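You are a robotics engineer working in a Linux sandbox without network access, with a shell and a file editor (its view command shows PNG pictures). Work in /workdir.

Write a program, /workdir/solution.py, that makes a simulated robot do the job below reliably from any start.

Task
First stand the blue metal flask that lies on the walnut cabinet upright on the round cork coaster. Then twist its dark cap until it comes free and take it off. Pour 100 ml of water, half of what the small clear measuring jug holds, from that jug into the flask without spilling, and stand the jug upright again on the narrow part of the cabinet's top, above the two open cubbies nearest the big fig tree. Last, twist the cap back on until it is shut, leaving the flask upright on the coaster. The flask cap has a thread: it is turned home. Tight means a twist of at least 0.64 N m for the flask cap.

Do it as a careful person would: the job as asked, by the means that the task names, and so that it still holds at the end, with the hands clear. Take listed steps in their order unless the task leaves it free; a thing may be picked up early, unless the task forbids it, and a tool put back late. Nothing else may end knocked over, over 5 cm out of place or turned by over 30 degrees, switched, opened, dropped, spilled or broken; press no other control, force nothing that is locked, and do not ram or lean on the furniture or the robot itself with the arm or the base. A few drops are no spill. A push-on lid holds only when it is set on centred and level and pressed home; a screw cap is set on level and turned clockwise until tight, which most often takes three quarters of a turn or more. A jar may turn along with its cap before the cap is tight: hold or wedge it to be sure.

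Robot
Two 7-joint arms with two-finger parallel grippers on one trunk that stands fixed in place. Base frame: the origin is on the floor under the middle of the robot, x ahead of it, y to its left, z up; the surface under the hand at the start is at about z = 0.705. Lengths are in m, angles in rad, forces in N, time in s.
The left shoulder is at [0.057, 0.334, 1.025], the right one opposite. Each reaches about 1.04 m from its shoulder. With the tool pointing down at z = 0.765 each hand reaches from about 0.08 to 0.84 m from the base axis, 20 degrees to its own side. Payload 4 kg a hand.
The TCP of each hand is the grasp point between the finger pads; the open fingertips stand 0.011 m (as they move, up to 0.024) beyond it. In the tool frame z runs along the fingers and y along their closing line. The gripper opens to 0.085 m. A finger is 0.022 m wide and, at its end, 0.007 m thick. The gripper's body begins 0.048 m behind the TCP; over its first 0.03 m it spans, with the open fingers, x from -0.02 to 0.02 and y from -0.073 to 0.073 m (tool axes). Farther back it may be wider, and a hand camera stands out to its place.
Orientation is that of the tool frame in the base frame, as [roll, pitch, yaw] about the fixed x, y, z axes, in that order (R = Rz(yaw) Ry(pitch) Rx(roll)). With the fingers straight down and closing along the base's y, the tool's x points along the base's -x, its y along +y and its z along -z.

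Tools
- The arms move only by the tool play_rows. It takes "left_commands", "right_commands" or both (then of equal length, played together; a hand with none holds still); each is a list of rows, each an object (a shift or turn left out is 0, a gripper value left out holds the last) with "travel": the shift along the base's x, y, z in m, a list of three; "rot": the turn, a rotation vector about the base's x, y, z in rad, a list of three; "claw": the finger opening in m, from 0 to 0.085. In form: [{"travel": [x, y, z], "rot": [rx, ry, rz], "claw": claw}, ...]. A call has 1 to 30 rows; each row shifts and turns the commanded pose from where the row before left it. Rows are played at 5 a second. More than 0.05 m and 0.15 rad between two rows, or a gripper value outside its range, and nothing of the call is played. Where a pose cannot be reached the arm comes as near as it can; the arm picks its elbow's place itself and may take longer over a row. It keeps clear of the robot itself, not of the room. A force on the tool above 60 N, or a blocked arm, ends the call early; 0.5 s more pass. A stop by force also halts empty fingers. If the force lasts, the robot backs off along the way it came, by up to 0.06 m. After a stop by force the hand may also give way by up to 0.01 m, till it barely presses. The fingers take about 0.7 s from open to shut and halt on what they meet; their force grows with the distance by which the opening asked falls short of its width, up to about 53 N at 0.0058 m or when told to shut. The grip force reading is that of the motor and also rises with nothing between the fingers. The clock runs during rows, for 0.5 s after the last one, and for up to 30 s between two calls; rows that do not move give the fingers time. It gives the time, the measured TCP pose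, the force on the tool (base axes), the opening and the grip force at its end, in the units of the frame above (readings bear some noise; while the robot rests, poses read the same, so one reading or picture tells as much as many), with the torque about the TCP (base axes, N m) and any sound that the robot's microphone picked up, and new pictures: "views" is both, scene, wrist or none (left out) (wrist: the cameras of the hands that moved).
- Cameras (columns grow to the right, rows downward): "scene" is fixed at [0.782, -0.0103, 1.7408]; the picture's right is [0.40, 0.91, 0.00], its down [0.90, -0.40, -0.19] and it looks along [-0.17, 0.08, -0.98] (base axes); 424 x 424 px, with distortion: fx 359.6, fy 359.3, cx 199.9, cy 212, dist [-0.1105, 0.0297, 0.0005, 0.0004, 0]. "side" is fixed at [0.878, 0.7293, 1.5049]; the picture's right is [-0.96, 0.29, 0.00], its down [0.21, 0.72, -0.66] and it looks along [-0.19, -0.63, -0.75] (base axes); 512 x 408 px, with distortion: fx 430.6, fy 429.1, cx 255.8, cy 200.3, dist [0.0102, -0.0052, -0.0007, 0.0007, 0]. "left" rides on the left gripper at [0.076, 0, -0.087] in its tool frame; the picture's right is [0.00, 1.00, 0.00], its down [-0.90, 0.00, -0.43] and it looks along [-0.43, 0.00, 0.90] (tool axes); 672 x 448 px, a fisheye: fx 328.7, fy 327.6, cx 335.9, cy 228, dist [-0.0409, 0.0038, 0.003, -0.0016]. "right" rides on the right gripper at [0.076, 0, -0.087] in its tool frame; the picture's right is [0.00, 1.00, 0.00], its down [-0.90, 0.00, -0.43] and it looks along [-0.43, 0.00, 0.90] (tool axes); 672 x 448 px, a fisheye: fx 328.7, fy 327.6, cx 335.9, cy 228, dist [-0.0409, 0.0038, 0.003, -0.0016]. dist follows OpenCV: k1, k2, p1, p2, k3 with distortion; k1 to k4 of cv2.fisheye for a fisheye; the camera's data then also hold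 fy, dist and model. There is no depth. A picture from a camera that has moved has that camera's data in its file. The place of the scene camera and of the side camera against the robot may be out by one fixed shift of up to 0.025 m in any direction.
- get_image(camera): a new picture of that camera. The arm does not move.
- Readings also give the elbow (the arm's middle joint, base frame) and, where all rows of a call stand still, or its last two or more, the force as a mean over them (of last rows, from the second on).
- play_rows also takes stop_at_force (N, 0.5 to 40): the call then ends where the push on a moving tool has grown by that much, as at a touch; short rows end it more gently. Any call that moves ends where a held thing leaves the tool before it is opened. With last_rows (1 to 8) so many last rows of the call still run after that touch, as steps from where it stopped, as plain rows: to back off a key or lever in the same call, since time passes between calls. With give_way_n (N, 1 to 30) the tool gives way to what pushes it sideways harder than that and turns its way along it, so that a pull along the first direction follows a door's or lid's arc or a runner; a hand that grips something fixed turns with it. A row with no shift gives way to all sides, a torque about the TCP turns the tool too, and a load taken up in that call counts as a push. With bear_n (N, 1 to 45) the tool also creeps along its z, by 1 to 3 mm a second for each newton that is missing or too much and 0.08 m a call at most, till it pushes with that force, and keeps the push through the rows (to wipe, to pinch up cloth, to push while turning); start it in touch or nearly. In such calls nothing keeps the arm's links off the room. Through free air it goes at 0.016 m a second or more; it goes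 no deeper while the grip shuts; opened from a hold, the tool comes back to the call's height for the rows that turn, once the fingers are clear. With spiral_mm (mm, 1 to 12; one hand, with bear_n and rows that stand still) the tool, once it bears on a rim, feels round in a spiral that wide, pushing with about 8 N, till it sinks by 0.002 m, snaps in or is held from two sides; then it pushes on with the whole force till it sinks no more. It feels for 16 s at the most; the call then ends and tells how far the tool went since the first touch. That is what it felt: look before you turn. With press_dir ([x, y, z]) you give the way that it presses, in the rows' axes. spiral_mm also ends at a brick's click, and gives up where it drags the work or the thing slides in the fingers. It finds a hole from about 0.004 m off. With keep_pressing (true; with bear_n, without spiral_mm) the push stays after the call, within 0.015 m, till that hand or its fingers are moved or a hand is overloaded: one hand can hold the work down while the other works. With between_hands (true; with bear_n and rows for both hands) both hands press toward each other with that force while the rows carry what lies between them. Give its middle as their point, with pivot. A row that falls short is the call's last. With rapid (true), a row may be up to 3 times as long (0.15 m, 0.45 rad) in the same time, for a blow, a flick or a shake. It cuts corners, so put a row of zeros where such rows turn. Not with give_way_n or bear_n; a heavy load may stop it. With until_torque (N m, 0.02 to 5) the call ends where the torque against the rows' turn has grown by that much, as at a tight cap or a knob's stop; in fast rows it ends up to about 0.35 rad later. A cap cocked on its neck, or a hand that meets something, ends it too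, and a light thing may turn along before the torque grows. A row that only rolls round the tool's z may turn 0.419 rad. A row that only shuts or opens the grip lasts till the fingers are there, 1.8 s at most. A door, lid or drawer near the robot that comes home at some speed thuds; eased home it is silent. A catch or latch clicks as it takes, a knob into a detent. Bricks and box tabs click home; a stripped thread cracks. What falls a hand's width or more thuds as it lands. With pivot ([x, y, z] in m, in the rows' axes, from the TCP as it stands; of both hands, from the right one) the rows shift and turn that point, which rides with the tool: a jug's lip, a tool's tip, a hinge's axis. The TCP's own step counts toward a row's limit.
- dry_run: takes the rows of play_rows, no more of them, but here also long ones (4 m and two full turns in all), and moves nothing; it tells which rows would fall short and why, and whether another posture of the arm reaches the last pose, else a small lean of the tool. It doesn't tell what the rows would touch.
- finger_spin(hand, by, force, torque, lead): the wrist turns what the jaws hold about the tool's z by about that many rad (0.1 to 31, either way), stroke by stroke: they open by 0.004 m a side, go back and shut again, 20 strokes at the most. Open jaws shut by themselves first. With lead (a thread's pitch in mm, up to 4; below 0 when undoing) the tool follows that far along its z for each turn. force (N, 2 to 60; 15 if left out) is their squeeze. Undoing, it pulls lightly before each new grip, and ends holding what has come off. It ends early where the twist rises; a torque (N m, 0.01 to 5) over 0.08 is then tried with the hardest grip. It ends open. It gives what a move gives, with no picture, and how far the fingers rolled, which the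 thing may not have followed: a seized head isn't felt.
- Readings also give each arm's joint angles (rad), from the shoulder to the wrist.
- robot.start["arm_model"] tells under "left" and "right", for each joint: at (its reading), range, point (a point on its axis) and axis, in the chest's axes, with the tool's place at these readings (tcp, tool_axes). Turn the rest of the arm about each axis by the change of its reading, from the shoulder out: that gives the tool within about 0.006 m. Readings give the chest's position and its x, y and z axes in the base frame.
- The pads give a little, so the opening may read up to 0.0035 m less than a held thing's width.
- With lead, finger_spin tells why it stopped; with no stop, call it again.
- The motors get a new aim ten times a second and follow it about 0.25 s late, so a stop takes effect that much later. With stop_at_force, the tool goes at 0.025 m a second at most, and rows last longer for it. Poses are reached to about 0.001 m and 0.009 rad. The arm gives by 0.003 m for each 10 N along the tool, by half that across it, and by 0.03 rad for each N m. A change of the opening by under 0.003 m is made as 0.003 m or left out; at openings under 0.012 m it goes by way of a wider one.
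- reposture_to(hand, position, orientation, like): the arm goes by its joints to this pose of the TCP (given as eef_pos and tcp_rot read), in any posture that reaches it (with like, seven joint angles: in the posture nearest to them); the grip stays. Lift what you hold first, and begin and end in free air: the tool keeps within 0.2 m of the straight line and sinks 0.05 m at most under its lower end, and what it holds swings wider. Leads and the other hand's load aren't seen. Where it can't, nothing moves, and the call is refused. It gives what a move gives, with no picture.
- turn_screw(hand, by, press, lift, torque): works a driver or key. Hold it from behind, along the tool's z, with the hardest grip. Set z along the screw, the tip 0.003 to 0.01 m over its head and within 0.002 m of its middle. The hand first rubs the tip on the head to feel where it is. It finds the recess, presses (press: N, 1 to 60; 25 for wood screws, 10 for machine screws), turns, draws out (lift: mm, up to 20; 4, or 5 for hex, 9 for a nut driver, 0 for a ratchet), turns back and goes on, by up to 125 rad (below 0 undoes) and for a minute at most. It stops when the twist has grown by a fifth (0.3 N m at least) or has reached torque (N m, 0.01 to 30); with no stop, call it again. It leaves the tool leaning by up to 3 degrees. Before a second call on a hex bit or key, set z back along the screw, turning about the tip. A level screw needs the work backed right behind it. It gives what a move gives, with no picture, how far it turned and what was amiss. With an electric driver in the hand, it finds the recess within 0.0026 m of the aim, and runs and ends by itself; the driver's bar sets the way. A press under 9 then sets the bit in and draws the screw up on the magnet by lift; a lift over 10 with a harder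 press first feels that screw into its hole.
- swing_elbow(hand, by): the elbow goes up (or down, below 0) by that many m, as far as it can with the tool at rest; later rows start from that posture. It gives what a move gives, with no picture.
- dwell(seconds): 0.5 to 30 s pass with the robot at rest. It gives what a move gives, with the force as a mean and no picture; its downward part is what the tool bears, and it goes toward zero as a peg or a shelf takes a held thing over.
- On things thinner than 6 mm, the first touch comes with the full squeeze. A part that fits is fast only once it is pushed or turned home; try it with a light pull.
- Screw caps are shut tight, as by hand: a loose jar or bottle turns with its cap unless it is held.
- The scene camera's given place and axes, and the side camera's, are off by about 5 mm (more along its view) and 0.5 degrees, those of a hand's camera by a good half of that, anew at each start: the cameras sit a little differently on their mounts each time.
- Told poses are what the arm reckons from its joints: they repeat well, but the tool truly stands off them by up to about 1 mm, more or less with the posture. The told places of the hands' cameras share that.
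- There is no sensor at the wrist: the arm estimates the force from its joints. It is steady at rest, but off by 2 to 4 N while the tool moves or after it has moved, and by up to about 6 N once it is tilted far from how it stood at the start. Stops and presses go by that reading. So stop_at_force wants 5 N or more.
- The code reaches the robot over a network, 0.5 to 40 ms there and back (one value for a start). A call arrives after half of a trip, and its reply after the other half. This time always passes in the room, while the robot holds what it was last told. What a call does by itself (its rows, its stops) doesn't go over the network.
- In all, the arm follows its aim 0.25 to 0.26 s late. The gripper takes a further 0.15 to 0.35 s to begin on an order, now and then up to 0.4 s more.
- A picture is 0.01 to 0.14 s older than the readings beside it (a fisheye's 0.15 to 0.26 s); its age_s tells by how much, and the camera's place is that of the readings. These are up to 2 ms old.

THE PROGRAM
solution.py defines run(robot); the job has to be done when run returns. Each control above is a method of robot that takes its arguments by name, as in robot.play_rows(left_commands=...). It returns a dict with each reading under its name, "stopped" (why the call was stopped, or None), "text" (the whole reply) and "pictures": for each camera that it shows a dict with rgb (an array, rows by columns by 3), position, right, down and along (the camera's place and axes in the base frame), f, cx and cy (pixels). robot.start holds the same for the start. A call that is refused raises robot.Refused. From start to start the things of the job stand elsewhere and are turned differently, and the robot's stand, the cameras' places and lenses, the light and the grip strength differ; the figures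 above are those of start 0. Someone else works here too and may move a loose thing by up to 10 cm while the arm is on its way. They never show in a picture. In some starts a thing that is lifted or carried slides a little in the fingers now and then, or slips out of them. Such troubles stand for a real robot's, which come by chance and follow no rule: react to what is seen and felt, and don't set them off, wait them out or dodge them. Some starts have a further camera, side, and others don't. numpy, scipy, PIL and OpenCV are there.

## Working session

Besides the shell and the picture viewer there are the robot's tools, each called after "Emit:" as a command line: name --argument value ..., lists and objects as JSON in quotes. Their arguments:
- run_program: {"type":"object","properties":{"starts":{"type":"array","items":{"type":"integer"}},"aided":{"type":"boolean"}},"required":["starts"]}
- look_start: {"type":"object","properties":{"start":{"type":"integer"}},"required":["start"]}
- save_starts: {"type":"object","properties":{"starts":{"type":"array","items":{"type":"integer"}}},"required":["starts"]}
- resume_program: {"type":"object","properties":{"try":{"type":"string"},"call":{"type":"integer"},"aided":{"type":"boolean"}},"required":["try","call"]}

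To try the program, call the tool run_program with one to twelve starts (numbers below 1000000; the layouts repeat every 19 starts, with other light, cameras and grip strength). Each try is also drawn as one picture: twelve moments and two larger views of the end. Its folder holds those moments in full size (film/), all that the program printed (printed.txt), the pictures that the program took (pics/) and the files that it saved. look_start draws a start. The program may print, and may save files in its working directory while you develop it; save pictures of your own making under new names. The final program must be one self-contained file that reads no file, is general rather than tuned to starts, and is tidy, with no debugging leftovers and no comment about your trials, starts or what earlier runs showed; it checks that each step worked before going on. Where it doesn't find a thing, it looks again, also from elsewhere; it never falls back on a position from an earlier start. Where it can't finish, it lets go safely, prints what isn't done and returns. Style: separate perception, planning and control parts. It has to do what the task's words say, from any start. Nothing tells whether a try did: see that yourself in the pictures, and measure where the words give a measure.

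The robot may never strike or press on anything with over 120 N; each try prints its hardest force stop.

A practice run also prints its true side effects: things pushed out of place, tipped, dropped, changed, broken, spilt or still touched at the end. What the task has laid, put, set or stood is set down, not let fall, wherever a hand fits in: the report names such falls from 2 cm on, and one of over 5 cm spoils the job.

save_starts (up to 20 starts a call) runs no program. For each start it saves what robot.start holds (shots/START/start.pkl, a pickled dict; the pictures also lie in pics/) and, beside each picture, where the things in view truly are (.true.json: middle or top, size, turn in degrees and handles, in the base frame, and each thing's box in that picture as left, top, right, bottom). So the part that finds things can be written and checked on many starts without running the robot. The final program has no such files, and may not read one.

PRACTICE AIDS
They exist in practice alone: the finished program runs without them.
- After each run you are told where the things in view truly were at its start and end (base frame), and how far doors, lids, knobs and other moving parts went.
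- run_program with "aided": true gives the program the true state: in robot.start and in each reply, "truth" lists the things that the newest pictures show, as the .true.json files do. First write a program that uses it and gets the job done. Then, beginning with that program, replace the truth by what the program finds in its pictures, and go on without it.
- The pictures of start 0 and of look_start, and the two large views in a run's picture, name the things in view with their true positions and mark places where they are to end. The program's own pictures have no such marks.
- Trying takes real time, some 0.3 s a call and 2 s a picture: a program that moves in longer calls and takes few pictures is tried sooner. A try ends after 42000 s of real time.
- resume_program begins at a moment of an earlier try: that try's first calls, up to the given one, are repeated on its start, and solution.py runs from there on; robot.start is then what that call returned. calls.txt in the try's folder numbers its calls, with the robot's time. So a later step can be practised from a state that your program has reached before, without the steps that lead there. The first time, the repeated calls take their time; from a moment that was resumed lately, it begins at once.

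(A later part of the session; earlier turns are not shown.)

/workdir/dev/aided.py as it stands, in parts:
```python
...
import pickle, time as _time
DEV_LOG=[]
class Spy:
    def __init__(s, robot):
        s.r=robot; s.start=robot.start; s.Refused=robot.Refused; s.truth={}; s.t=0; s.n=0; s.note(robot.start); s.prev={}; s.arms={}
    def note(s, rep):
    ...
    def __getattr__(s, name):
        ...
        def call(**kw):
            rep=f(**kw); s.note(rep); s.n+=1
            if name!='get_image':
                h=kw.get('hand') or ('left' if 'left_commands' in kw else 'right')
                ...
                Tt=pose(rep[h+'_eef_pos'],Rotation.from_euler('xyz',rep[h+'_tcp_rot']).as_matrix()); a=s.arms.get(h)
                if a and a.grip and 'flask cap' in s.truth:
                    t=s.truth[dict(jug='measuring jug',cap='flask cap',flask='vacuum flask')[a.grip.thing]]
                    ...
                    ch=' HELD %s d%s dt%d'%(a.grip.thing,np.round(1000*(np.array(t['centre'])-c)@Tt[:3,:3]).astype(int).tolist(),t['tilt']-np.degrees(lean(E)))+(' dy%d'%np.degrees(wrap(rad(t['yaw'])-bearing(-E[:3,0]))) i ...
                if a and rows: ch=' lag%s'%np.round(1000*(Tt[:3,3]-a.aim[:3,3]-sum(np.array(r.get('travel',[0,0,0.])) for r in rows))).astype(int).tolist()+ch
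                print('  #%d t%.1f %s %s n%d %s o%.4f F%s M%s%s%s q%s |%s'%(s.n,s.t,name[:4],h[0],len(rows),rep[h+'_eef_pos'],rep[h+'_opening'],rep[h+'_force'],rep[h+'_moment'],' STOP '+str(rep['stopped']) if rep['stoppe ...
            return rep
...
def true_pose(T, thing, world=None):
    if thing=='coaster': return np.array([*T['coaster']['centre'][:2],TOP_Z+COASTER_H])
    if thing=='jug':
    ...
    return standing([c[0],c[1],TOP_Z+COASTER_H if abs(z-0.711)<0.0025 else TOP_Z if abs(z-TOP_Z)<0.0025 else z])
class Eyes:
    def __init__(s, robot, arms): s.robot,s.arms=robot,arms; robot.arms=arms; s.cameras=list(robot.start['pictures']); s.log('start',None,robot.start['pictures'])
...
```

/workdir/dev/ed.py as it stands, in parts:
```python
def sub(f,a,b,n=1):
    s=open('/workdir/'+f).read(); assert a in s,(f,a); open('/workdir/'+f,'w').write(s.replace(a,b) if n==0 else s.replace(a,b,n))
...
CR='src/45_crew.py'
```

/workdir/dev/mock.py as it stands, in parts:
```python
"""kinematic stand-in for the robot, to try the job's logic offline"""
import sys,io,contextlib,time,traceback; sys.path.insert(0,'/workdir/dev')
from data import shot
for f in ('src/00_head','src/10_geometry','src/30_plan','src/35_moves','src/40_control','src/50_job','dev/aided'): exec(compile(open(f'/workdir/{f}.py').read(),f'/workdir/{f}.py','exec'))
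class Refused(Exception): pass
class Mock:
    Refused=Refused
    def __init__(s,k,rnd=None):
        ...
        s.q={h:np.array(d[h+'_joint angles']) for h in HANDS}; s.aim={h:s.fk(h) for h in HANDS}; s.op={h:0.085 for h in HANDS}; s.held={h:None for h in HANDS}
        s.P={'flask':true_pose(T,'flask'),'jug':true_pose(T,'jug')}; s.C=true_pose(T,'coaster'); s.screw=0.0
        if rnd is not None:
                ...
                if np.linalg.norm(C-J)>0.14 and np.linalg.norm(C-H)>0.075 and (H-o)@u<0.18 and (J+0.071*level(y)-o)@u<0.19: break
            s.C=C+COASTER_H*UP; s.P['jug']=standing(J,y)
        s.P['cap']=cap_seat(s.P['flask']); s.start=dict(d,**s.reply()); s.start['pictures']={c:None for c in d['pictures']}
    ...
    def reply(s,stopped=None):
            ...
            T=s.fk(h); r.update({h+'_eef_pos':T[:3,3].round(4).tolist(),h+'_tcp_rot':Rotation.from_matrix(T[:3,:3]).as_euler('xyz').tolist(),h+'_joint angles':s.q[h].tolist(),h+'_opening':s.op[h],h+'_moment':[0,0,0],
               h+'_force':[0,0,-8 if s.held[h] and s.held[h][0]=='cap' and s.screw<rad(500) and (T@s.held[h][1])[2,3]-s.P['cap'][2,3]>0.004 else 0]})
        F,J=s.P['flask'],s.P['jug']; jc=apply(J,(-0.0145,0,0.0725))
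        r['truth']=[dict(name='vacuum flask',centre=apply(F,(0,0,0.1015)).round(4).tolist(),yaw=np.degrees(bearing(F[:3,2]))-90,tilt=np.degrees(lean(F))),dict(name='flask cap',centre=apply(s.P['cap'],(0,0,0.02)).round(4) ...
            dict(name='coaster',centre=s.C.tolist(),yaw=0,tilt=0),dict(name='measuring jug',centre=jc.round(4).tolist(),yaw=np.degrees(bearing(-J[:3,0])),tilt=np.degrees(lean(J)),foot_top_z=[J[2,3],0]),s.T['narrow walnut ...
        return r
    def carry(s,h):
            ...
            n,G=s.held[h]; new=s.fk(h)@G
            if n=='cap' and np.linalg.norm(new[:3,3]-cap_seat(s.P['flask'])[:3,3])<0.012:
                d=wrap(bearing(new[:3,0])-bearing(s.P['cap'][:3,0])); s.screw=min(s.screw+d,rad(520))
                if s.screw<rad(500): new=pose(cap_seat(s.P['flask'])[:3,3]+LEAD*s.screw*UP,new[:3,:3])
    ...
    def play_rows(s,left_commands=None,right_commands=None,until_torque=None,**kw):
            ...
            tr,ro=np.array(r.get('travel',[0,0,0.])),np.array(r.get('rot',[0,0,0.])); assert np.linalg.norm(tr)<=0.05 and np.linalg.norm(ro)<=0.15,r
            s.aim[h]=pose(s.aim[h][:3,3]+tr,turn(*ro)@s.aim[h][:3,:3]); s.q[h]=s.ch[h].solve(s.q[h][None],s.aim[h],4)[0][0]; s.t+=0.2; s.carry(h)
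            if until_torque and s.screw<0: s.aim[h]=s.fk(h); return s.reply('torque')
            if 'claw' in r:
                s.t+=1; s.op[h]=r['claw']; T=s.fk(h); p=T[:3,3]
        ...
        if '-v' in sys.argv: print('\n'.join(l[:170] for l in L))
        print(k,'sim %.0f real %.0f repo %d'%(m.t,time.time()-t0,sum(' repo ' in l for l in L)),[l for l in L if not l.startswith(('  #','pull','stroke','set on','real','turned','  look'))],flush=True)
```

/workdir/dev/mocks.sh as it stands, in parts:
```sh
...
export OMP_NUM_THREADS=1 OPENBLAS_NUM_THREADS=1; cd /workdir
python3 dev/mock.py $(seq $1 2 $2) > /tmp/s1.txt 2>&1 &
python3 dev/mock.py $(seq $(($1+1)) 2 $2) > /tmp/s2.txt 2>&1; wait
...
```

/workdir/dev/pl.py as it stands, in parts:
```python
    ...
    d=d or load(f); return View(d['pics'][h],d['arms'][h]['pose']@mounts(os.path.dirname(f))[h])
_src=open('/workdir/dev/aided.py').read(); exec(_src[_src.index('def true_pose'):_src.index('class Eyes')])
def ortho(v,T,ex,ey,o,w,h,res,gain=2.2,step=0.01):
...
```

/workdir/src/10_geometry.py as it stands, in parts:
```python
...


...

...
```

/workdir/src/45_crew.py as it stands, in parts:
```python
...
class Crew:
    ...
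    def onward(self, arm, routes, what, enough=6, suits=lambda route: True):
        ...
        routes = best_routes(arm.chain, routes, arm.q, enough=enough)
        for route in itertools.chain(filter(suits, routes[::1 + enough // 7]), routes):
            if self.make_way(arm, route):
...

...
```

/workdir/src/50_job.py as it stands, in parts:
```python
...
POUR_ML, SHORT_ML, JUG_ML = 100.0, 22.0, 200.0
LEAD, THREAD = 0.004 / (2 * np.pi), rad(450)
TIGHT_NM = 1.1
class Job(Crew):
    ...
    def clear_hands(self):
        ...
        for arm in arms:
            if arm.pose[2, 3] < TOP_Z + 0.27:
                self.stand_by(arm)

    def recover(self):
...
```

```bash
cd /workdir && python3 - <<'P'
import sys; sys.path.insert(0,'/workdir/dev')
from ed import *
sub(CR,'filter(suits, routes[::1 + enough // 7])','filter(suits, routes)')
sub(J,'''            if arm.pose[2, 3] < TOP_Z + 0.27:
                self.stand_by(arm)
''','''            self.stand_by(arm)
''')
s=open('dev/aided.py').read()
i=s.index('class Eyes:')
s=s[:i]+'''class Eyes(Eyes):
    """the real eyes, with a log"""
    def __init__(s, robot, arms): super().__init__(robot,arms); robot.arms=arms; s.logged=-1; s.log('start',None,None)
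    def log(s, tag, world, hand):
        k=len(DEV_LOG); DEV_LOG.append(tag)
        new={c:dict(p,rgb=cv2.imencode('.png',p['rgb'])[1]) for c,p in s.pictures.items() if c!='side'}
        with open('look%03d.pkl'%k,'wb') as f:
            pickle.dump(dict(tag=tag,hand=hand,truth=dict(s.robot.truth),t=s.robot.t,pics={c:p for c,p in new.items() if hand in (None,c,'both')},water=s.water,scene=s.scene,mounts=s.mounts,
                world=world and dict(world.__dict__,cabinet=(world.cabinet.origin,world.cabinet.back)),start=None if k else {a:b for a,b in s.robot.start.items() if a!='pictures'},
                arms={h:dict(pose=a.pose,q=a.q,opening=a.opening,grip=a.grip and (a.grip.thing,a.grip.tool)) for h,a in s.arms.items()}),f)
        return k
    def locate(s, thing, world, camera, anywhere=False):
        t0=_time.time(); r=super().locate(thing,world,camera,anywhere); f=s.last; known=getattr(world,thing); out=''
        def d(A,B): return '%s a%.0f'%(np.round(1000*(apply(A,0.1*UP*lies(A))-apply(B,0.1*UP*lies(B)))).astype(int).tolist(),np.degrees(gap(A,B)[1]))
        if r is not None:
            out+=' d%.2f at %s'%(s.distance(camera,r),r[:3,3].round(3).tolist())
            if known is not None: out+=' moved '+d(r,known)
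            if s.robot.truth and true_pose(s.robot.truth,thing) is not None: out+=' ERR '+d(r,true_pose(s.robot.truth,thing))
        print('  look%d locate %s %s %s %s%s (%.1fs)'%(s.log('locate '+thing,world,camera),thing,camera,'NONE' if r is None else 'ok','%.2f n%d'%(f.score,f.count) if f else '-',out,_time.time()-t0))
        return r
    def track(s, thing, world, arm, cameras):
        t0=_time.time(); r=super().track(thing,world,arm,cameras); f=s.last; out=' slide %s a%.1f'%(np.round(1000*(apply(f.pose,arm.grip.tool[:3,3])-arm.pose[:3,3])@arm.pose[:3,:3]).astype(int).tolist(),np.degrees(gap(f.pose,arm.held)[1]))
        t=s.robot.truth.get(NAMES[thing])
        if t: out+=' ERR %s dt%.1f'%(np.round(1000*(apply(f.pose,CENTRES[thing])-t['centre'])@arm.pose[:3,:3]).astype(int).tolist(),np.degrees(lean(f.pose))-t['tilt'])+(' dy%.0f'%np.degrees(wrap(bearing(-f.pose[:3,0])-rad(t['yaw']))) if thing=='jug' else '')
        print('  look%d track %s %s %s %.2f n%d lean %.1f%s (%.1fs)'%(s.log('track '+thing,world,'both' if len(cameras)>1 else arm.hand),thing,arm.hand,'NONE' if r is None else 'ok',f.score,f.count,np.degrees(lean(f.pose)),out,_time.time()-t0))
        return r
    def gauge(s, world, camera):
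        r=super().gauge(world,camera); print('  look%d gauge'%s.log('gauge',world,camera),camera,r,'level %.1f'%(1e3*s.water)); return r
    def capped(s, world, cameras):
        r=super().capped(world,cameras); print('  look%d capped'%s.log('capped',world,'both'),r); return r
class Job(Job):
    def next_step(s):
        t0=_time.time(); r=super().next_step(); print('STEP',r and r.__name__,'worker',s.worker and s.worker.hand,'t%.0f'%s.eyes.robot.t); return r
_run=run
def run(robot):
    t0=_time.time()
    try: _run(Spy(robot))
    finally: print('real %.0f s'%(_time.time()-t0))
'''
s=s.replace("DEV_LOG=[]\n","DEV_LOG=[]\nNAMES=dict(jug='measuring jug',cap='flask cap',flask='vacuum flask'); CENTRES=dict(jug=(-0.0145,0,0.0725),cap=(0,0,0.0205),flask=(0,0,0.1015))\n")
s=s.replace("if thing=='coaster': return np.array([*T['coaster']['centre'][:2],TOP_Z+COASTER_H])","if thing!='cap' and NAMES.get(thing,thing) not in T: return None\n    if thing=='coaster': return pose([*T['coaster']['centre'][:2],TOP_Z+COASTER_H])")
s=s.replace("if a and a.grip and 'flask cap' in s.truth:","if a and a.grip and NAMES[a.grip.thing] in s.truth:")
s=s.replace("' STOP '+str(rep['stopped'])","' STOP '+str(rep['stopped'])[:110]")
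s=s.replace("            rep=f(**kw); s.note(rep); s.n+=1\n","            try: rep=f(**kw)\n            except s.Refused as e: print('  REFUSED',name,e); raise\n            s.note(rep); s.n+=1\n            if 'spiral_mm' in kw or 'sound' in rep.get('text','').lower(): print('  TEXT',[l for l in rep.get('text','').splitlines() if not l.startswith(('left_','right_','chest','time_s'))])\n")
s=s.replace("if name!='get_image':","if name!='get_image' and kw.get('seconds')!=0.5:")
s=s.replace("if a and rows: ch=' lag%s'","if 'until_torque' in kw: ch=' oM%s'%rep[other(h)+'_moment']+ch\n                if a and rows: ch=' lag%s'")
open('dev/aided.py','w').write(s)
s=open('dev/mock.py').read()
s=s.replace("for f in ('src/00_head','src/10_geometry','src/30_plan','src/35_moves','src/40_control','src/50_job','dev/aided'): exec(compile(open(f'/workdir/{f}.py').read(),f'/workdir/{f}.py','exec'))",
"""import glob
for f in sorted(glob.glob('/workdir/src/[0-9]*.py'))+['/workdir/dev/aided.py']: exec(compile(open(f).read(),f,'exec'))
class Eyes:
    def __init__(s,robot,arms): s.robot,s.arms,s.m=robot,arms,robot.r; robot.arms=arms; s.water=0.03
    def cabinet(s): return s.m.cab
    def locate(s,thing,world,camera,anywhere=False): return s.m.C if thing=='coaster' else settled(thing,s.m.P[thing],world)
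    def distance(s,camera,place): return 0.3
    def track(s,thing,world,arm,cameras): return None
    def gauge(s,world,camera): return volume_to(s.water)
    def capped(s,world,cameras): return not differs(s.m.P['cap'],cap_seat(s.m.P['flask']),0.015,9)
""")
s=s.replace("s.C=true_pose(T,'coaster'); s.screw=0.0","s.C=true_pose(T,'coaster'); s.screw=0.0; s.cab=Cabinet(o,u); s.fault=FAULT; s.n=0; s.rnd=np.random.default_rng(k+1000*FAULT)")
s=s.replace("s.C=C+COASTER_H*UP;","s.C=pose(C+COASTER_H*UP);")
s=s.replace("centre=s.C.tolist()","centre=s.C[:3,3].tolist()")
s=s.replace("rad(500)","rad(450)").replace("rad(520)","rad(460)")
s=s.replace("class Refused(Exception): pass","class Refused(Exception): pass\nimport os; FAULT=int(os.environ.get('FAULT',0))")
s=s.replace("""            s.aim[h]=pose(s.aim[h][:3,3]+tr,turn(*ro)@s.aim[h][:3,:3]); s.q[h]=s.ch[h].solve(s.q[h][None],s.aim[h],4)[0][0]; s.t+=0.2; s.carry(h)
            if until_torque and s.screw<0: s.aim[h]=s.fk(h); return s.reply('torque')
""","""            s.aim[h]=pose(s.aim[h][:3,3]+tr,turn(*ro)@s.aim[h][:3,:3]); goal=s.aim[h]
            if s.held[h] and s.held[h][0]=='cap' and s.screw<rad(450): goal=shifted(goal,-max((goal@s.held[h][1])[2,3]-s.P['cap'][2,3]-0.002,0)*UP)
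            s.q[h]=s.ch[h].solve(s.q[h][None],goal,4)[0][0]; s.t+=0.2; s.carry(h)
            if until_torque and s.screw<0: s.aim[h]=s.fk(h); s.screw=0.0; return s.reply('torque')
            if s.fault and 'claw' not in r and not until_torque and s.rnd.random()<0.002:
                s.aim[h]=s.fk(h); kind=s.rnd.integers(3); print('FAULT',kind,s.held[h] and s.held[h][0])
                if kind==0: return s.reply('stopped: blocked')
                if kind==1 and s.held[h] and s.held[h][0]!='jug' and (s.held[h][0]=='flask' and s.screw<1 and lies(s.P['flask']) or s.held[h][0]=='cap' and s.screw>rad(449) and span(s.P['cap'][:3,3],s.P['flask'][:3,3])>0.08 and s.cab.margin(s.P['cap'][:3,3])>0.05):
                    n=s.held[h][0]; s.held[h]=None; s.op[h]=0.0; s.P[n]=settled(n,s.P[n],World(s.cab))
                    if n=='flask': s.P['cap']=cap_seat(s.P[n])
                    return s.reply('lost')
""")
s=s.replace("if n=='cap' and np.linalg.norm(new[:3,3]-cap_seat(s.P['flask'])[:3,3])<0.012:","if n=='cap' and (np.linalg.norm(new[:3,3]-cap_seat(s.P['flask'])[:3,3])<0.009 or s.screw<rad(450)):")
s=s.replace("('  #','pull','stroke','set on','real','turned','  look')","('  #','real','  look','STEP','  TEXT')")
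s=s.replace("sum(' repo ' in l for l in L)),","sum(' repo ' in l for l in L)),''.join(l.split()[1][:3]+l.split()[3][0]+' ' for l in L if l.startswith('STEP')),")
open('dev/mock.py','w').write(s)
P
OMP_NUM_THREADS=1 python3 dev/mock.py -v 0 | cut -c1-150 | tail -150
```

```text
  #1 t1.7 play r n6 [0.6775, -0.1736, 0.9579] o0.0850 F[0, 0, 0] M[0, 0, 0] q[-0.05, 0.83, -0.69, 1.06, 0.54, 1.24, 2.83] | lag[0, 0, 0] flask[0.763, 
STEP share_out worker None t2
STEP stand_flask worker right t2
  #2 t8.2 play r n30 [0.6313, -0.2054, 1.006] o0.0850 F[0, 0, 0] M[0, 0, 0] q[0.16, 0.6, 0.1, 1.18, -0.28, 1.26, -0.6] | lag[0, 0, 0]
  #3 t10.7 play r n10 [0.6168, -0.2154, 1.0212] o0.0850 F[0, 0, 0] M[0, 0, 0] q[0.25, 0.57, 0.35, 1.22, -0.48, 1.34, -1.71] | lag[0, 0, 0]
  #4 t14.7 repo l n0 [0.5987, 0.0595, 1.0232] o0.0850 F[0, 0, 0] M[0, 0, 0] q[-0.43, 0.72, -0.94, 1.52, -0.2, 0.72, 1.25] |
  #5 t18.7 repo l n0 [0.7295, 0.0284, 1.0012] o0.0850 F[0, 0, 0] M[0, 0, 0] q[-0.21, 0.79, -0.77, 1.59, -0.99, 0.04, -0.15] |
  #6 t22.7 repo l n0 [0.675, 0.1727, 0.8246] o0.0850 F[0, 0, 0] M[0, 0, 0] q[-0.0, 0.85, -0.59, 1.66, -1.77, -0.65, -1.54] |
  #7 t25.2 play l n10 [0.7247, 0.178, 0.738] o0.0850 F[0, 0, 0] M[0, 0, 0] q[0.03, 1.06, -0.51, 1.51, -1.65, -0.58, -1.59] | lag[0, 0, 0]
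  #8 t26.9 play l n1 [0.7247, 0.178, 0.738] o0.0650 F[0, 0, 0] M[0, 0, 0] q[0.03, 1.06, -0.51, 1.51, -1.65, -0.58, -1.59] | lag[0, 0, 0]
  #9 t33.4 play l n30 [0.697, 0.0677, 0.955] o0.0650 F[0, 0, 0] M[0, 0, 0] q[-0.12, 0.76, -0.86, 1.74, -1.29, -0.54, 0.43] | lag[0, 0, 0] HELD flask d
  #10 t36.1 play l n11 [0.683, 0.012, 0.955] o0.0650 F[0, 0, 0] M[0, 0, 0] q[-0.0, 0.77, -0.72, 1.87, -0.59, -0.57, 0.9] | lag[0, 0, 0] HELD flask d[0
  #11 t38.4 play l n9 [0.683, 0.012, 0.876] o0.0650 F[0, 0, 0] M[0, 0, 0] q[-0.0, 0.97, -0.74, 1.9, -0.42, -0.75, 0.84] | lag[0, 0, 0] HELD flask d[0,
  #12 t41.1 play l n11 [0.683, 0.012, 0.849] o0.0650 F[0, 0, 0] M[0, 0, 0] q[-0.0, 1.04, -0.73, 1.9, -0.36, -0.8, 0.82] | lag[0, 0, 0] HELD flask d[0,
  #13 t42.8 play l n1 [0.683, 0.012, 0.849] o0.0850 F[0, 0, 0] M[0, 0, 0] q[-0.0, 1.04, -0.73, 1.9, -0.36, -0.8, 0.82] | lag[0, 0, 0] flask[0.683, 0.0
  #14 t45.3 play l n10 [0.6059, 0.0514, 0.899] o0.0850 F[0, 0, 0] M[0, 0, 0] q[-0.09, 0.86, -0.8, 2.18, -0.39, -0.89, 0.75] | lag[0, 0, 0]
STEP open_flask worker right t45
  #15 t50.0 play l n21 [0.61, 0.2373, 1.0212] o0.0850 F[0, 0, 0] M[0, 0, 0] q[0.41, 0.6, 0.72, 1.27, -0.68, 1.41, -1.56] | lag[0, 0, 0]
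  #16 t54.0 repo r n0 [0.5932, -0.2213, 1.1892] o0.0850 F[0, 0, 0] M[0, 0, 0] q[0.25, 0.27, 0.35, 1.22, -0.48, 1.34, -1.71] |
  #17 t58.0 repo r n0 [0.7285, -0.1892, 1.043] o0.0850 F[0, 0, 0] M[0, 0, 0] q[0.37, 0.44, 0.17, 1.81, -0.24, -0.09, -0.85] |
  #18 t62.0 repo r n0 [0.5774, -0.046, 1.0891] o0.0850 F[0, 0, 0] M[0, 0, 0] q[0.49, 0.6, -0.0, 2.4, 0.0, -1.52, 0.0] |
  #19 t66.0 repo r n0 [0.571, -0.0495, 0.9118] o0.0850 F[0, 0, 0] M[0, 0, 0] q[0.49, 0.9, -0.0, 2.4, 0.0, -1.52, 0.0] |
  #20 t67.5 play r n5 [0.5973, -0.0351, 0.7918] o0.0850 F[0, 0, 0] M[0, 0, 0] q[0.5, 1.25, 0.0, 2.18, 0.0, -1.65, -0.0] | lag[0, 0, 0]
  #21 t70.0 play r n10 [0.683, 0.012, 0.771] o0.0850 F[0, 0, 0] M[0, 0, 0] q[0.5, 1.27, 0.01, 1.85, 0.0, -1.34, -0.01] | lag[0, 0, 0]
  #22 t71.7 play r n1 [0.683, 0.012, 0.771] o0.0650 F[0, 0, 0] M[0, 0, 0] q[0.5, 1.27, 0.01, 1.85, 0.0, -1.34, -0.01] | lag[0, 0, 0]
  #23 t75.7 repo l n0 [0.6365, 0.1351, 0.9718] o0.0850 F[0, 0, 0] M[0, 0, 0] q[0.21, 0.77, 0.1, 1.0, -0.39, 1.4, -0.12] |
  #24 t79.7 repo l n0 [0.6848, 0.062, 1.0031] o0.0850 F[0, 0, 0] M[0, 0, 0] q[0.02, 0.94, -0.52, 0.73, -0.1, 1.39, 1.31] |
  #25 t82.2 play l n10 [0.683, 0.012, 0.9165] o0.0850 F[0, 0, 0] M[0, 0, 0] q[0.08, 1.02, -0.5, 0.85, -0.08, 1.17, 1.31] | lag[0, 0, 0]
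  #26 t83.9 play l n1 [0.683, 0.012, 0.9165] o0.0650 F[0, 0, 0] M[0, 0, 0] q[0.08, 1.02, -0.5, 0.85, -0.08, 1.17, 1.31] | lag[0, 0, 0]
  #27 t87.0 play l n13 [0.683, 0.012, 0.9175] o0.0650 F[0, 0, 0] M[0, 0, 0] q[0.84, 0.77, 0.47, 1.33, -0.12, 0.63, -0.45] | lag[0, 0, 0] HELD cap d[-1
  #28 t88.7 play l n1 [0.683, 0.012, 0.9175] o0.0850 F[0, 0, 0] M[0, 0, 0] q[0.84, 0.77, 0.47, 1.33, -0.12, 0.63, -0.45] | lag[0, 0, 0]
  #29 t91.6 play l n12 [0.683, 0.012, 0.9175] o0.0850 F[0, 0, 0] M[0, 0, 0] q[0.07, 1.02, -0.52, 0.85, -0.07, 1.18, 1.3] | lag[0, 0, 0]
  #30 t93.3 play l n1 [0.683, 0.012, 0.9175] o0.0650 F[0, 0, 0] M[0, 0, 0] q[0.07, 1.02, -0.52, 0.85, -0.07, 1.18, 1.3] | lag[0, 0, 0]
  #31 t96.4 play l n13 [0.683, 0.012, 0.9185] o0.0650 F[0, 0, 0] M[0, 0, 0] q[0.83, 0.77, 0.46, 1.33, -0.1, 0.63, -0.46] | lag[0, 0, 0] HELD cap d[-1,
  #32 t98.1 play l n1 [0.683, 0.012, 0.9185] o0.0850 F[0, 0, 0] M[0, 0, 0] q[0.83, 0.77, 0.46, 1.33, -0.1, 0.63, -0.46] | lag[0, 0, 0]
  #33 t101.0 play l n12 [0.683, 0.012, 0.9185] o0.0850 F[0, 0, 0] M[0, 0, 0] q[0.07, 1.02, -0.54, 0.85, -0.05, 1.18, 1.29] | lag[0, 0, 0]
  #34 t102.7 play l n1 [0.683, 0.012, 0.9185] o0.0650 F[0, 0, 0] M[0, 0, 0] q[0.07, 1.02, -0.54, 0.85, -0.05, 1.18, 1.29] | lag[0, 0, 0]
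  #35 t105.8 play l n13 [0.683, 0.012, 0.9195] o0.0650 F[0, 0, 0] M[0, 0, 0] q[0.82, 0.77, 0.44, 1.32, -0.08, 0.64, -0.48] | lag[0, 0, 0] HELD cap d[-
  #36 t107.5 play l n1 [0.683, 0.012, 0.9195] o0.0850 F[0, 0, 0] M[0, 0, 0] q[0.82, 0.77, 0.44, 1.32, -0.08, 0.64, -0.48] | lag[0, 0, 0]
  #37 t110.4 play l n12 [0.683, 0.012, 0.9195] o0.0850 F[0, 0, 0] M[0, 0, 0] q[0.06, 1.02, -0.55, 0.85, -0.04, 1.18, 1.28] | lag[0, 0, 0]
  #38 t112.1 play l n1 [0.683, 0.012, 0.9195] o0.0650 F[0, 0, 0] M[0, 0, 0] q[0.06, 1.02, -0.55, 0.85, -0.04, 1.18, 1.28] | lag[0, 0, 0]
  #39 t115.2 play l n13 [0.683, 0.012, 0.9205] o0.0650 F[0, 0, 0] M[0, 0, 0] q[0.81, 0.76, 0.43, 1.32, -0.06, 0.64, -0.49] | lag[0, 0, 0] HELD cap d[-
  #40 t116.7 play l n5 [0.683, 0.012, 0.9225] o0.0650 F[0, 0, 0] M[0, 0, 0] q[0.81, 0.76, 0.43, 1.32, -0.06, 0.64, -0.49] | lag[0, 0, -6] HELD cap d[-
  #41 t118.2 play l n5 [0.683, 0.012, 0.9205] o0.0650 F[0, 0, 0] M[0, 0, 0] q[0.81, 0.76, 0.43, 1.32, -0.06, 0.64, -0.49] | lag[0, 0, 0] HELD cap d[-1
  #42 t119.9 play l n1 [0.683, 0.012, 0.9205] o0.0850 F[0, 0, 0] M[0, 0, 0] q[0.81, 0.76, 0.43, 1.32, -0.06, 0.64, -0.49] | lag[0, 0, 0]
  #43 t122.8 play l n12 [0.683, 0.012, 0.9205] o0.0850 F[0, 0, 0] M[0, 0, 0] q[0.06, 1.02, -0.57, 0.84, -0.02, 1.18, 1.27] | lag[0, 0, 0]
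  #44 t124.5 play l n1 [0.683, 0.012, 0.9205] o0.0650 F[0, 0, 0] M[0, 0, 0] q[0.06, 1.02, -0.57, 0.84, -0.02, 1.18, 1.27] | lag[0, 0, 0]
  #45 t127.6 play l n13 [0.683, 0.012, 0.9215] o0.0650 F[0, 0, 0] M[0, 0, 0] q[0.81, 0.76, 0.41, 1.32, -0.04, 0.64, -0.5] | lag[0, 0, 0] HELD cap d[-1
  #46 t129.1 play l n5 [0.683, 0.012, 0.9235] o0.0650 F[0, 0, 0] M[0, 0, 0] q[0.81, 0.76, 0.41, 1.32, -0.04, 0.64, -0.5] | lag[0, 0, -6] HELD cap d[-2
  #47 t130.6 play l n5 [0.683, 0.012, 0.9215] o0.0650 F[0, 0, 0] M[0, 0, 0] q[0.81, 0.76, 0.41, 1.32, -0.04, 0.64, -0.5] | lag[0, 0, 0] HELD cap d[-1,
  #48 t132.3 play l n1 [0.683, 0.012, 0.9215] o0.0850 F[0, 0, 0] M[0, 0, 0] q[0.81, 0.76, 0.41, 1.32, -0.04, 0.64, -0.5] | lag[0, 0, 0]
  #49 t135.2 play l n12 [0.683, 0.012, 0.9215] o0.0850 F[0, 0, 0] M[0, 0, 0] q[0.05, 1.03, -0.59, 0.84, -0.01, 1.18, 1.27] | lag[0, 0, 0]
  #50 t136.9 play l n1 [0.683, 0.012, 0.9215] o0.0650 F[0, 0, 0] M[0, 0, 0] q[0.05, 1.03, -0.59, 0.84, -0.01, 1.18, 1.27] | lag[0, 0, 0]
  #51 t140.0 play l n13 [0.683, 0.012, 0.9225] o0.0650 F[0, 0, 0] M[0, 0, 0] q[0.8, 0.76, 0.4, 1.32, -0.02, 0.64, -0.52] | lag[0, 0, 0] HELD cap d[-1,
  #52 t141.5 play l n5 [0.683, 0.012, 0.9305] o0.0650 F[0, 0, 0] M[0, 0, 0] q[0.8, 0.75, 0.4, 1.31, -0.02, 0.66, -0.51] | lag[0, 0, 0] HELD cap d[-1, 
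  #53 t143.0 play l n5 [0.683, 0.012, 0.9665] o0.0650 F[0, 0, 0] M[0, 0, 0] q[0.8, 0.71, 0.4, 1.25, -0.02, 0.75, -0.5] | lag[0, 0, 0] HELD cap d[-1, 0
  #54 t145.9 play l n12 [0.683, 0.012, 0.9665] o0.0650 F[0, 0, 0] M[0, 0, 0] q[0.1, 0.98, -0.49, 0.76, -0.1, 1.29, 1.27] | lag[0, 0, 0] HELD cap d[-1,
  #55 t147.4 play l n5 [0.6866, 0.1119, 0.9665] o0.0650 F[0, 0, 0] M[0, 0, 0] q[-0.08, 0.94, -0.51, 0.85, -0.11, 1.32, 1.41] | lag[0, 0, 0] HELD cap d
  #56 t149.9 play l n10 [0.71, 0.2685, 0.83] o0.0650 F[0, 0, 0] M[0, 0, 0] q[-0.23, 0.82, -0.29, 1.55, -0.29, 0.4, 0.93] | lag[0, 0, 0] HELD cap d[-1,
  #57 t152.0 play l n8 [0.71, 0.2685, 0.755] o0.0650 F[0, 0, 0] M[0, 0, 0] q[-0.25, 0.97, -0.33, 1.56, -0.28, 0.24, 0.99] | lag[0, 0, 0] HELD cap d[-1
  #58 t154.7 play l n11 [0.71, 0.2685, 0.728] o0.0650 F[0, 0, 0] M[0, 0, 0] q[-0.26, 1.03, -0.35, 1.56, -0.28, 0.2, 1.01] | lag[0, 0, 0] HELD cap d[-1
  #59 t156.4 play l n1 [0.71, 0.2685, 0.728] o0.0850 F[0, 0, 0] M[0, 0, 0] q[-0.26, 1.03, -0.35, 1.56, -0.28, 0.2, 1.01] | lag[0, 0, 0]
  #60 t158.9 play l n10 [0.6692, 0.2975, 0.8146] o0.0850 F[0, 0, 0] M[0, 0, 0] q[-0.36, 0.81, -0.38, 1.7, -0.28, 0.29, 1.02] | lag[0, 0, 0]
  #61 t161.2 play l n9 [0.5955, 0.2819, 0.9789] o0.0850 F[0, 0, 0] M[0, 0, 0] q[-1.06, 1.13, -1.17, 1.62, -0.27, 0.81, 1.74] | lag[0, 0, 0]
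  #62 t162.9 play r n1 [0.683, 0.012, 0.771] o0.0850 F[0, 0, 0] M[0, 0, 0] q[0.5, 1.27, 0.01, 1.85, 0.0, -1.34, -0.01] | lag[0, 0, 0] flask[0.683, 0.0
  #63 t165.4 play r n10 [0.5973, -0.0351, 0.7918] o0.0850 F[0, 0, 0] M[0, 0, 0] q[0.5, 1.25, 0.0, 2.18, 0.0, -1.65, -0.0] | lag[0, 0, 0]
STEP pour worker right t165
  #64 t166.9 play r n5 [0.571, -0.0495, 0.9118] o0.0850 F[0, 0, 0] M[0, 0, 0] q[0.49, 0.9, -0.0, 2.4, 0.0, -1.52, 0.0] | lag[0, 0, 0]
  #65 t170.9 repo r n0 [0.2527, 0.0612, 0.7936] o0.0850 F[0, 0, 0] M[0, 0, 0] q[0.07, 0.97, -0.89, 2.2, 0.87, 0.05, -0.84] |
  #66 t174.9 repo r n0 [0.5631, -0.16, 1.0037] o0.0850 F[0, 0, 0] M[0, 0, 0] q[-0.36, 1.03, -1.77, 1.99, 1.73, 1.61, -1.69] |
  #67 t176.4 play r n5 [0.5915, -0.1504, 0.8837] o0.0850 F[0, 0, 0] M[0, 0, 0] q[-0.28, 1.24, -1.52, 2.05, 2.02, 1.55, -1.83] | lag[0, 0, 0]
  #68 t178.1 play r n1 [0.5915, -0.1504, 0.8837] o0.0500 F[0, 0, 0] M[0, 0, 0] q[-0.28, 1.24, -1.52, 2.05, 2.02, 1.55, -1.83] | lag[0, 0, 0]
  #69 t180.6 play r n10 [0.6585, -0.1515, 0.8095] o0.0500 F[0, 0, 0] M[0, 0, 0] q[-0.28, 1.39, -1.39, 1.89, 2.2, 1.42, -1.74] | lag[0, 0, 0]
  #70 t182.3 play r n1 [0.6585, -0.1515, 0.8095] o0.0210 F[0, 0, 0] M[0, 0, 0] q[-0.28, 1.39, -1.39, 1.89, 2.2, 1.42, -1.74] | lag[0, 0, 0]
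  #71 t186.4 play r n18 [0.6928, -0.3042, 0.8595] o0.0210 F[0, 0, 0] M[0, 0, 0] q[-0.89, 1.47, -1.61, 1.59, 1.37, 0.88, 0.15] | lag[0, 0, 0] HELD jug 
  #72 t187.7 play r n4 [0.6928, -0.3042, 0.8345] o0.0210 F[0, 0, 0] M[0, 0, 0] q[-0.89, 1.51, -1.57, 1.6, 1.41, 0.84, 0.15] | lag[0, 0, 0] HELD jug d[
  #73 t190.4 play r n11 [0.6928, -0.3042, 0.8075] o0.0210 F[0, 0, 0] M[0, 0, 0] q[-0.89, 1.55, -1.54, 1.61, 1.45, 0.81, 0.15] | lag[0, 0, 0] HELD jug 
  #74 t192.1 play r n1 [0.6928, -0.3042, 0.8075] o0.0500 F[0, 0, 0] M[0, 0, 0] q[-0.89, 1.55, -1.54, 1.61, 1.45, 0.81, 0.15] | lag[0, 0, 0] jug[0.7502
  #75 t194.6 play r n10 [0.6473, -0.3534, 0.8817] o0.0500 F[0, 0, 0] M[0, 0, 0] q[-1.04, 1.45, -1.66, 1.69, 1.3, 0.93, 0.21] | lag[0, 0, 0]
STEP pour worker right t195
  #76 t198.6 repo r n0 [0.5932, 0.064, 0.9084] o0.0500 F[0, 0, 0] M[0, 0, 0] q[-0.3, 1.18, -1.13, 1.93, -0.13, -0.38, 0.17] |
  #77 t202.6 repo r n0 [0.5032, -0.2547, 0.9062] o0.0500 F[0, 0, 0] M[0, 0, 0] q[0.44, 0.91, -0.61, 2.16, -1.56, -1.69, 0.13] |
  #78 t204.1 play r n5 [0.6215, -0.2346, 0.8262] o0.0500 F[0, 0, 0] M[0, 0, 0] q[0.38, 1.13, -0.48, 1.8, -1.33, -1.58, 0.31] | lag[0, 0, 0]
  #79 t205.8 play r n1 [0.6215, -0.2346, 0.8262] o0.0320 F[0, 0, 0] M[0, 0, 0] q[0.38, 1.13, -0.48, 1.8, -1.33, -1.58, 0.31] | lag[0, 0, 0]
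  #80 t208.3 play r n10 [0.6913, -0.2975, 0.7921] o0.0320 F[0, 0, 0] M[0, 0, 0] q[0.24, 1.2, -0.39, 1.7, -1.17, -1.45, 0.36] | lag[0, 0, 0]
  #81 t210.0 play r n1 [0.6913, -0.2975, 0.7921] o0.0100 F[0, 0, 0] M[0, 0, 0] q[0.24, 1.2, -0.39, 1.7, -1.17, -1.45, 0.36] | lag[0, 0, 0]
  #82 t211.5 play r n5 [0.6863, -0.2975, 0.8221] o0.0100 F[0, 0, 0] M[0, 0, 0] q[0.24, 1.13, -0.41, 1.74, -1.2, -1.45, 0.39] | lag[0, 0, 0] HELD jug d
  #83 t213.2 play l n6 [0.6376, 0.1043, 1.0223] o0.0850 F[0, 0, 0] M[0, 0, 0] q[-0.73, 0.97, -1.21, 1.76, -0.44, 0.29, 1.56] | lag[0, 0, 0]
  #84 t218.5 play r n24 [0.7917, -0.2044, 0.9003] o0.0100 F[0, 0, 0] M[0, 0, 0] q[-0.43, 1.04, -0.65, 1.74, 0.51, -0.55, 0.25] | lag[0, 0, 0] HELD jug
  #85 t222.4 play r n17 [0.7491, -0.1242, 1.0368] o0.0100 F[0, 0, 0] M[0, 0, 0] q[0.31, 0.63, -0.05, 1.94, -0.21, -0.8, 1.1] | lag[0, 0, 0] HELD jug d
  #86 t227.5 play r n23 [0.7273, -0.0832, 1.0811] o0.0100 F[0, 0, 0] M[0, 0, 0] q[0.57, 0.6, 0.1, 1.95, -0.42, -0.9, 1.48] | lag[0, 0, 0] HELD jug d[-
  #87 t230.0 dwel r n0 [0.7273, -0.0832, 1.0811] o0.0100 F[0, 0, 0] M[0, 0, 0] q[0.57, 0.6, 0.1, 1.95, -0.42, -0.9, 1.48] | HELD jug d[-2, 0, 1] dt0 d
  #88 t235.3 play r n24 [0.7917, -0.2044, 0.9003] o0.0100 F[0, 0, 0] M[0, 0, 0] q[-0.42, 1.03, -0.63, 1.74, 0.52, -0.55, 0.22] | lag[0, 0, 0] HELD jug
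  #89 t237.8 play r n10 [0.8916, -0.0713, 0.9003] o0.0100 F[0, 0, 0] M[0, 0, 0] q[0.03, 1.1, -0.42, 1.31, 0.08, -0.42, 0.3] | lag[0, 0, 0] HELD jug d[
  #90 t240.1 play r n9 [0.8916, -0.0713, 0.8171] o0.0100 F[0, 0, 0] M[0, 0, 0] q[0.03, 1.26, -0.42, 1.28, 0.15, -0.53, 0.3] | lag[0, 0, 0] HELD jug d[
  #91 t242.8 play r n11 [0.8916, -0.0713, 0.7901] o0.0100 F[0, 0, 0] M[0, 0, 0] q[0.03, 1.32, -0.42, 1.25, 0.17, -0.56, 0.29] | lag[0, 0, 0] HELD jug 
  #92 t244.5 play r n1 [0.8916, -0.0713, 0.7901] o0.0320 F[0, 0, 0] M[0, 0, 0] q[0.03, 1.32, -0.42, 1.25, 0.17, -0.56, 0.29] | lag[0, 0, 0] jug[0.8656
  #93 t247.0 play r n10 [0.8055, -0.1089, 0.8242] o0.0320 F[0, 0, 0] M[0, 0, 0] q[-0.05, 1.15, -0.43, 1.66, 0.16, -0.78, 0.31] | lag[0, 0, 0]
STEP shut_flask worker right t247
  #94 t248.7 play l n6 [0.5955, 0.2819, 0.9789] o0.0850 F[0, 0, 0] M[0, 0, 0] q[-1.06, 1.13, -1.17, 1.62, -0.27, 0.81, 1.74] | lag[0, 0, 0]
  #95 t250.2 play r n5 [0.6904, -0.143, 0.9042] o0.0320 F[0, 0, 0] M[0, 0, 0] q[-0.14, 0.88, -0.47, 2.11, 0.11, -0.95, 0.31] | lag[0, 0, 0]
  #96 t254.2 repo r n0 [0.5855, -0.069, 0.9118] o0.0320 F[0, 0, 0] M[0, 0, 0] q[-0.19, 0.98, -0.48, 2.29, 0.55, -1.19, 0.38] |
  #97 t255.7 play r n5 [0.6124, -0.0557, 0.7918] o0.0320 F[0, 0, 0] M[0, 0, 0] q[-0.13, 1.31, -0.4, 2.08, 0.62, -1.28, 0.45] | lag[0, 0, 0]
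  #98 t257.4 play r n1 [0.6124, -0.0557, 0.7918] o0.0850 F[0, 0, 0] M[0, 0, 0] q[-0.13, 1.31, -0.4, 2.08, 0.62, -1.28, 0.45] | lag[0, 0, 0]
  #99 t259.9 play r n10 [0.683, 0.012, 0.771] o0.0850 F[0, 0, 0] M[0, 0, 0] q[-0.0, 1.36, -0.45, 1.78, 0.54, -1.09, 0.37] | lag[0, 0, 0]
  #100 t261.6 play r n1 [0.683, 0.012, 0.771] o0.0650 F[0, 0, 0] M[0, 0, 0] q[-0.0, 1.36, -0.45, 1.78, 0.54, -1.09, 0.37] | lag[0, 0, 0]
  #101 t264.3 play l n11 [0.6396, 0.2752, 0.8007] o0.0850 F[0, 0, 0] M[0, 0, 0] q[-0.54, 1.08, -0.96, 2.12, -0.69, -0.88, 1.14] | lag[0, 0, 0]
  #102 t266.8 play l n10 [0.71, 0.2685, 0.73] o0.0850 F[0, 0, 0] M[0, 0, 0] q[-0.46, 1.27, -0.88, 1.86, -0.62, -0.81, 1.21] | lag[0, 0, 0]
  #103 t268.5 play l n1 [0.71, 0.2685, 0.73] o0.0650 F[0, 0, 0] M[0, 0, 0] q[-0.46, 1.27, -0.88, 1.86, -0.62, -0.81, 1.21] | lag[0, 0, 0]
  #104 t270.4 play l n7 [0.71, 0.2685, 0.83] o0.0650 F[0, 0, 0] M[0, 0, 0] q[-0.47, 1.01, -0.91, 1.88, -0.9, -0.68, 1.32] | lag[0, 0, 0] HELD cap d[-3
  #105 t273.1 play l n11 [0.6087, 0.079, 0.9665] o0.0650 F[0, 0, 0] M[0, 0, 0] q[-0.41, 0.67, -1.02, 1.9, -1.84, -0.24, 2.4] | lag[0, 0, 0] HELD cap d
  #106 t275.0 play l n7 [0.683, 0.012, 0.9665] o0.0650 F[0, 0, 0] M[0, 0, 0] q[-0.22, 0.86, -1.04, 1.58, -1.91, -0.44, 2.54] | lag[0, 0, 0] HELD cap d
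  #107 t277.9 play l n12 [0.683, 0.012, 0.9665] o0.0650 F[0, 0, 0] M[0, 0, 0] q[0.68, 1.08, -0.39, 0.66, -2.02, -1.61, 1.35] | lag[0, 0, 0] HELD cap d
  #108 t279.2 play l n4 [0.683, 0.012, 0.9465] o0.0650 F[0, 0, 0] M[0, 0, 0] q[0.68, 1.1, -0.39, 0.69, -2.02, -1.58, 1.31] | lag[0, 0, 0] HELD cap d[-
  #109 t281.9 play l n11 [0.683, 0.012, 0.9185] o0.0650 F[0, 0, 0] M[0, 0, 0] q[0.67, 1.12, -0.39, 0.73, -2.02, -1.54, 1.26] | lag[0, 0, 0] HELD cap d
  #110 t286.4 play l n20 [0.683, 0.012, 0.9195] o0.0650 F[0, 0, 0] M[0, 0, 0] q[-0.11, 0.84, -0.8, 1.63, -1.84, -0.25, 2.42] | lag[0, 0, 0] oM[0, 0, 0
  #111 t288.1 play l n1 [0.683, 0.012, 0.9195] o0.0850 F[0, 0, 0] M[0, 0, 0] q[-0.11, 0.84, -0.8, 1.63, -1.84, -0.25, 2.42] | lag[0, 0, 0]
  #112 t291.0 play l n12 [0.683, 0.012, 0.9205] o0.0850 F[0, 0, 0] M[0, 0, 0] q[0.74, 1.1, -0.14, 0.74, -2.23, -1.47, 1.31] | lag[0, 0, 0]
  #113 t292.7 play l n1 [0.683, 0.012, 0.9205] o0.0650 F[0, 0, 0] M[0, 0, 0] q[0.74, 1.1, -0.14, 0.74, -2.23, -1.47, 1.31] | lag[0, 0, 0]
  #114 t297.2 play l n20 [0.683, 0.012, 0.9185] o0.0650 F[0, 0, 0] M[0, 0, 0] q[-0.1, 0.83, -0.77, 1.64, -1.88, -0.22, 2.44] | lag[0, 0, 0] oM[0, 0, 0
  #115 t298.9 play l n1 [0.683, 0.012, 0.9185] o0.0850 F[0, 0, 0] M[0, 0, 0] q[-0.1, 0.83, -0.77, 1.64, -1.88, -0.22, 2.44] | lag[0, 0, 0]
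  #116 t301.8 play l n12 [0.683, 0.012, 0.9195] o0.0850 F[0, 0, 0] M[0, 0, 0] q[0.79, 1.09, 0.01, 0.74, -2.35, -1.42, 1.35] | lag[0, 0, 0]
  #117 t303.5 play l n1 [0.683, 0.012, 0.9195] o0.0650 F[0, 0, 0] M[0, 0, 0] q[0.79, 1.09, 0.01, 0.74, -2.35, -1.42, 1.35] | lag[0, 0, 0]
  #118 t308.0 play l n20 [0.683, 0.012, 0.9175] o0.0650 F[0, 0, 0] M[0, 0, 0] q[-0.1, 0.83, -0.76, 1.64, -1.87, -0.22, 2.43] | lag[0, 0, 0] oM[0, 0, 0
  #119 t309.7 play l n1 [0.683, 0.012, 0.9175] o0.0850 F[0, 0, 0] M[0, 0, 0] q[-0.1, 0.83, -0.76, 1.64, -1.87, -0.22, 2.43] | lag[0, 0, 0]
  #120 t312.6 play l n12 [0.683, 0.012, 0.9185] o0.0850 F[0, 0, 0] M[0, 0, 0] q[0.79, 1.09, 0.01, 0.74, -2.36, -1.42, 1.35] | lag[0, 0, 0]
  #121 t314.3 play l n1 [0.683, 0.012, 0.9185] o0.0650 F[0, 0, 0] M[0, 0, 0] q[0.79, 1.09, 0.01, 0.74, -2.36, -1.42, 1.35] | lag[0, 0, 0]
  #122 t318.8 play l n20 [0.683, 0.012, 0.9165] o0.0650 F[0, 0, 0] M[0, 0, 0] q[0.36, 0.68, 0.02, 1.66, -1.37, 0.28, 1.63] | lag[0, 0, 0] oM[0, 0, 0] 
  #123 t320.5 play l n1 [0.683, 0.012, 0.9165] o0.0850 F[0, 0, 0] M[0, 0, 0] q[0.36, 0.68, 0.02, 1.66, -1.37, 0.28, 1.63] | lag[0, 0, 0]
  #124 t323.4 play l n12 [0.683, 0.012, 0.9175] o0.0850 F[0, 0, 0] M[0, 0, 0] q[1.14, 1.4, 1.63, 0.78, -0.77, 1.43, -1.18] | lag[0, 0, 0]
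  #125 t325.1 play l n1 [0.683, 0.012, 0.9175] o0.0650 F[0, 0, 0] M[0, 0, 0] q[1.14, 1.4, 1.63, 0.78, -0.77, 1.43, -1.18] | lag[0, 0, 0]
  #126 t329.6 play l n20 [0.683, 0.012, 0.9155] o0.0650 F[0, 0, 0] M[0, 0, 0] q[0.58, 0.7, 0.36, 1.67, -1.55, 0.47, 1.69] | lag[0, 0, 0] oM[0, 0, 0] H
  #127 t331.3 play l n1 [0.683, 0.012, 0.9155] o0.0850 F[0, 0, 0] M[0, 0, 0] q[0.58, 0.7, 0.36, 1.67, -1.55, 0.47, 1.69] | lag[0, 0, 0]
  #128 t334.2 play l n12 [0.683, 0.012, 0.9165] o0.0850 F[0, 0, 0] M[0, 0, 0] q[1.14, 1.4, 1.63, 0.78, -0.77, 1.43, -1.18] | lag[0, 0, 0]
  #129 t335.9 play l n1 [0.683, 0.012, 0.9165] o0.0650 F[0, 0, 0] M[0, 0, 0] q[1.14, 1.4, 1.63, 0.78, -0.77, 1.43, -1.18] | lag[0, 0, 0]
  #130 t336.5 play l n20 [0.683, 0.012, 0.9155] o0.0650 F[0, 0, 0] M[0, 0, 0] STOP torque q[1.27, 1.36, 1.59, 1.1, -0.82, 1.12, -0.86] | lag[0, 0, 0] 
  #131 t338.2 play l n1 [0.683, 0.012, 0.9155] o0.0850 F[0, 0, 0] M[0, 0, 0] q[1.27, 1.36, 1.59, 1.1, -0.82, 1.12, -0.86] | lag[0, 0, 0]
  #132 t339.1 play l n2 [0.683, 0.012, 0.9165] o0.0850 F[0, 0, 0] M[0, 0, 0] q[1.14, 1.4, 1.63, 0.78, -0.77, 1.43, -1.18] | lag[0, 0, 0]
  #133 t340.8 play l n1 [0.683, 0.012, 0.9165] o0.0650 F[0, 0, 0] M[0, 0, 0] q[1.14, 1.4, 1.63, 0.78, -0.77, 1.43, -1.18] | lag[0, 0, 0]
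  #134 t341.0 play l n20 [0.683, 0.012, 0.9155] o0.0650 F[0, 0, 0] M[0, 0, 0] STOP torque q[1.19, 1.39, 1.62, 0.9, -0.78, 1.32, -1.08] | lag[0, 0, 0] 
  #135 t342.7 play l n1 [0.683, 0.012, 0.9155] o0.0850 F[0, 0, 0] M[0, 0, 0] q[1.19, 1.39, 1.62, 0.9, -0.78, 1.32, -1.08] | lag[0, 0, 0] cap[0.683, 0.
  #136 t345.4 play l n11 [0.683, 0.012, 0.9165] o0.0850 F[0, 0, 0] M[0, 0, 0] q[0.58, 0.69, 0.35, 1.67, -1.54, 0.46, 1.69] | lag[0, 0, 0]
  #137 t347.9 play l n10 [0.6305, 0.0594, 0.9872] o0.0850 F[0, 0, 0] M[0, 0, 0] q[0.59, 0.46, 0.43, 1.82, -1.35, 0.51, 1.56] | lag[0, 0, 0]
  #138 t349.8 play l n7 [0.5955, 0.2819, 0.9789] o0.0850 F[0, 0, 0] M[0, 0, 0] q[-0.25, 0.77, 0.35, 1.66, -1.33, 1.57, 2.46] | lag[0, 0, 0]
  #139 t351.5 play r n1 [0.683, 0.012, 0.771] o0.0850 F[0, 0, 0] M[0, 0, 0] q[-0.0, 1.36, -0.45, 1.78, 0.54, -1.09, 0.37] | lag[0, 0, 0] flask[0.683, 
  #140 t354.0 play r n10 [0.6124, -0.0557, 0.7918] o0.0850 F[0, 0, 0] M[0, 0, 0] q[-0.13, 1.31, -0.4, 2.08, 0.62, -1.28, 0.45] | lag[0, 0, 0]
STEP None worker right t354
  #141 t359.1 play r n23 [0.6168, -0.2154, 1.0212] o0.0850 F[0, 0, 0] M[0, 0, 0] q[-0.12, 0.59, -0.33, 1.2, -0.09, 1.26, -1.98] | lag[0, 0, 0]
real 25 s
0 sim 359 real 25 repo 14 shaN star oper pour pour shur Nonr  []
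```

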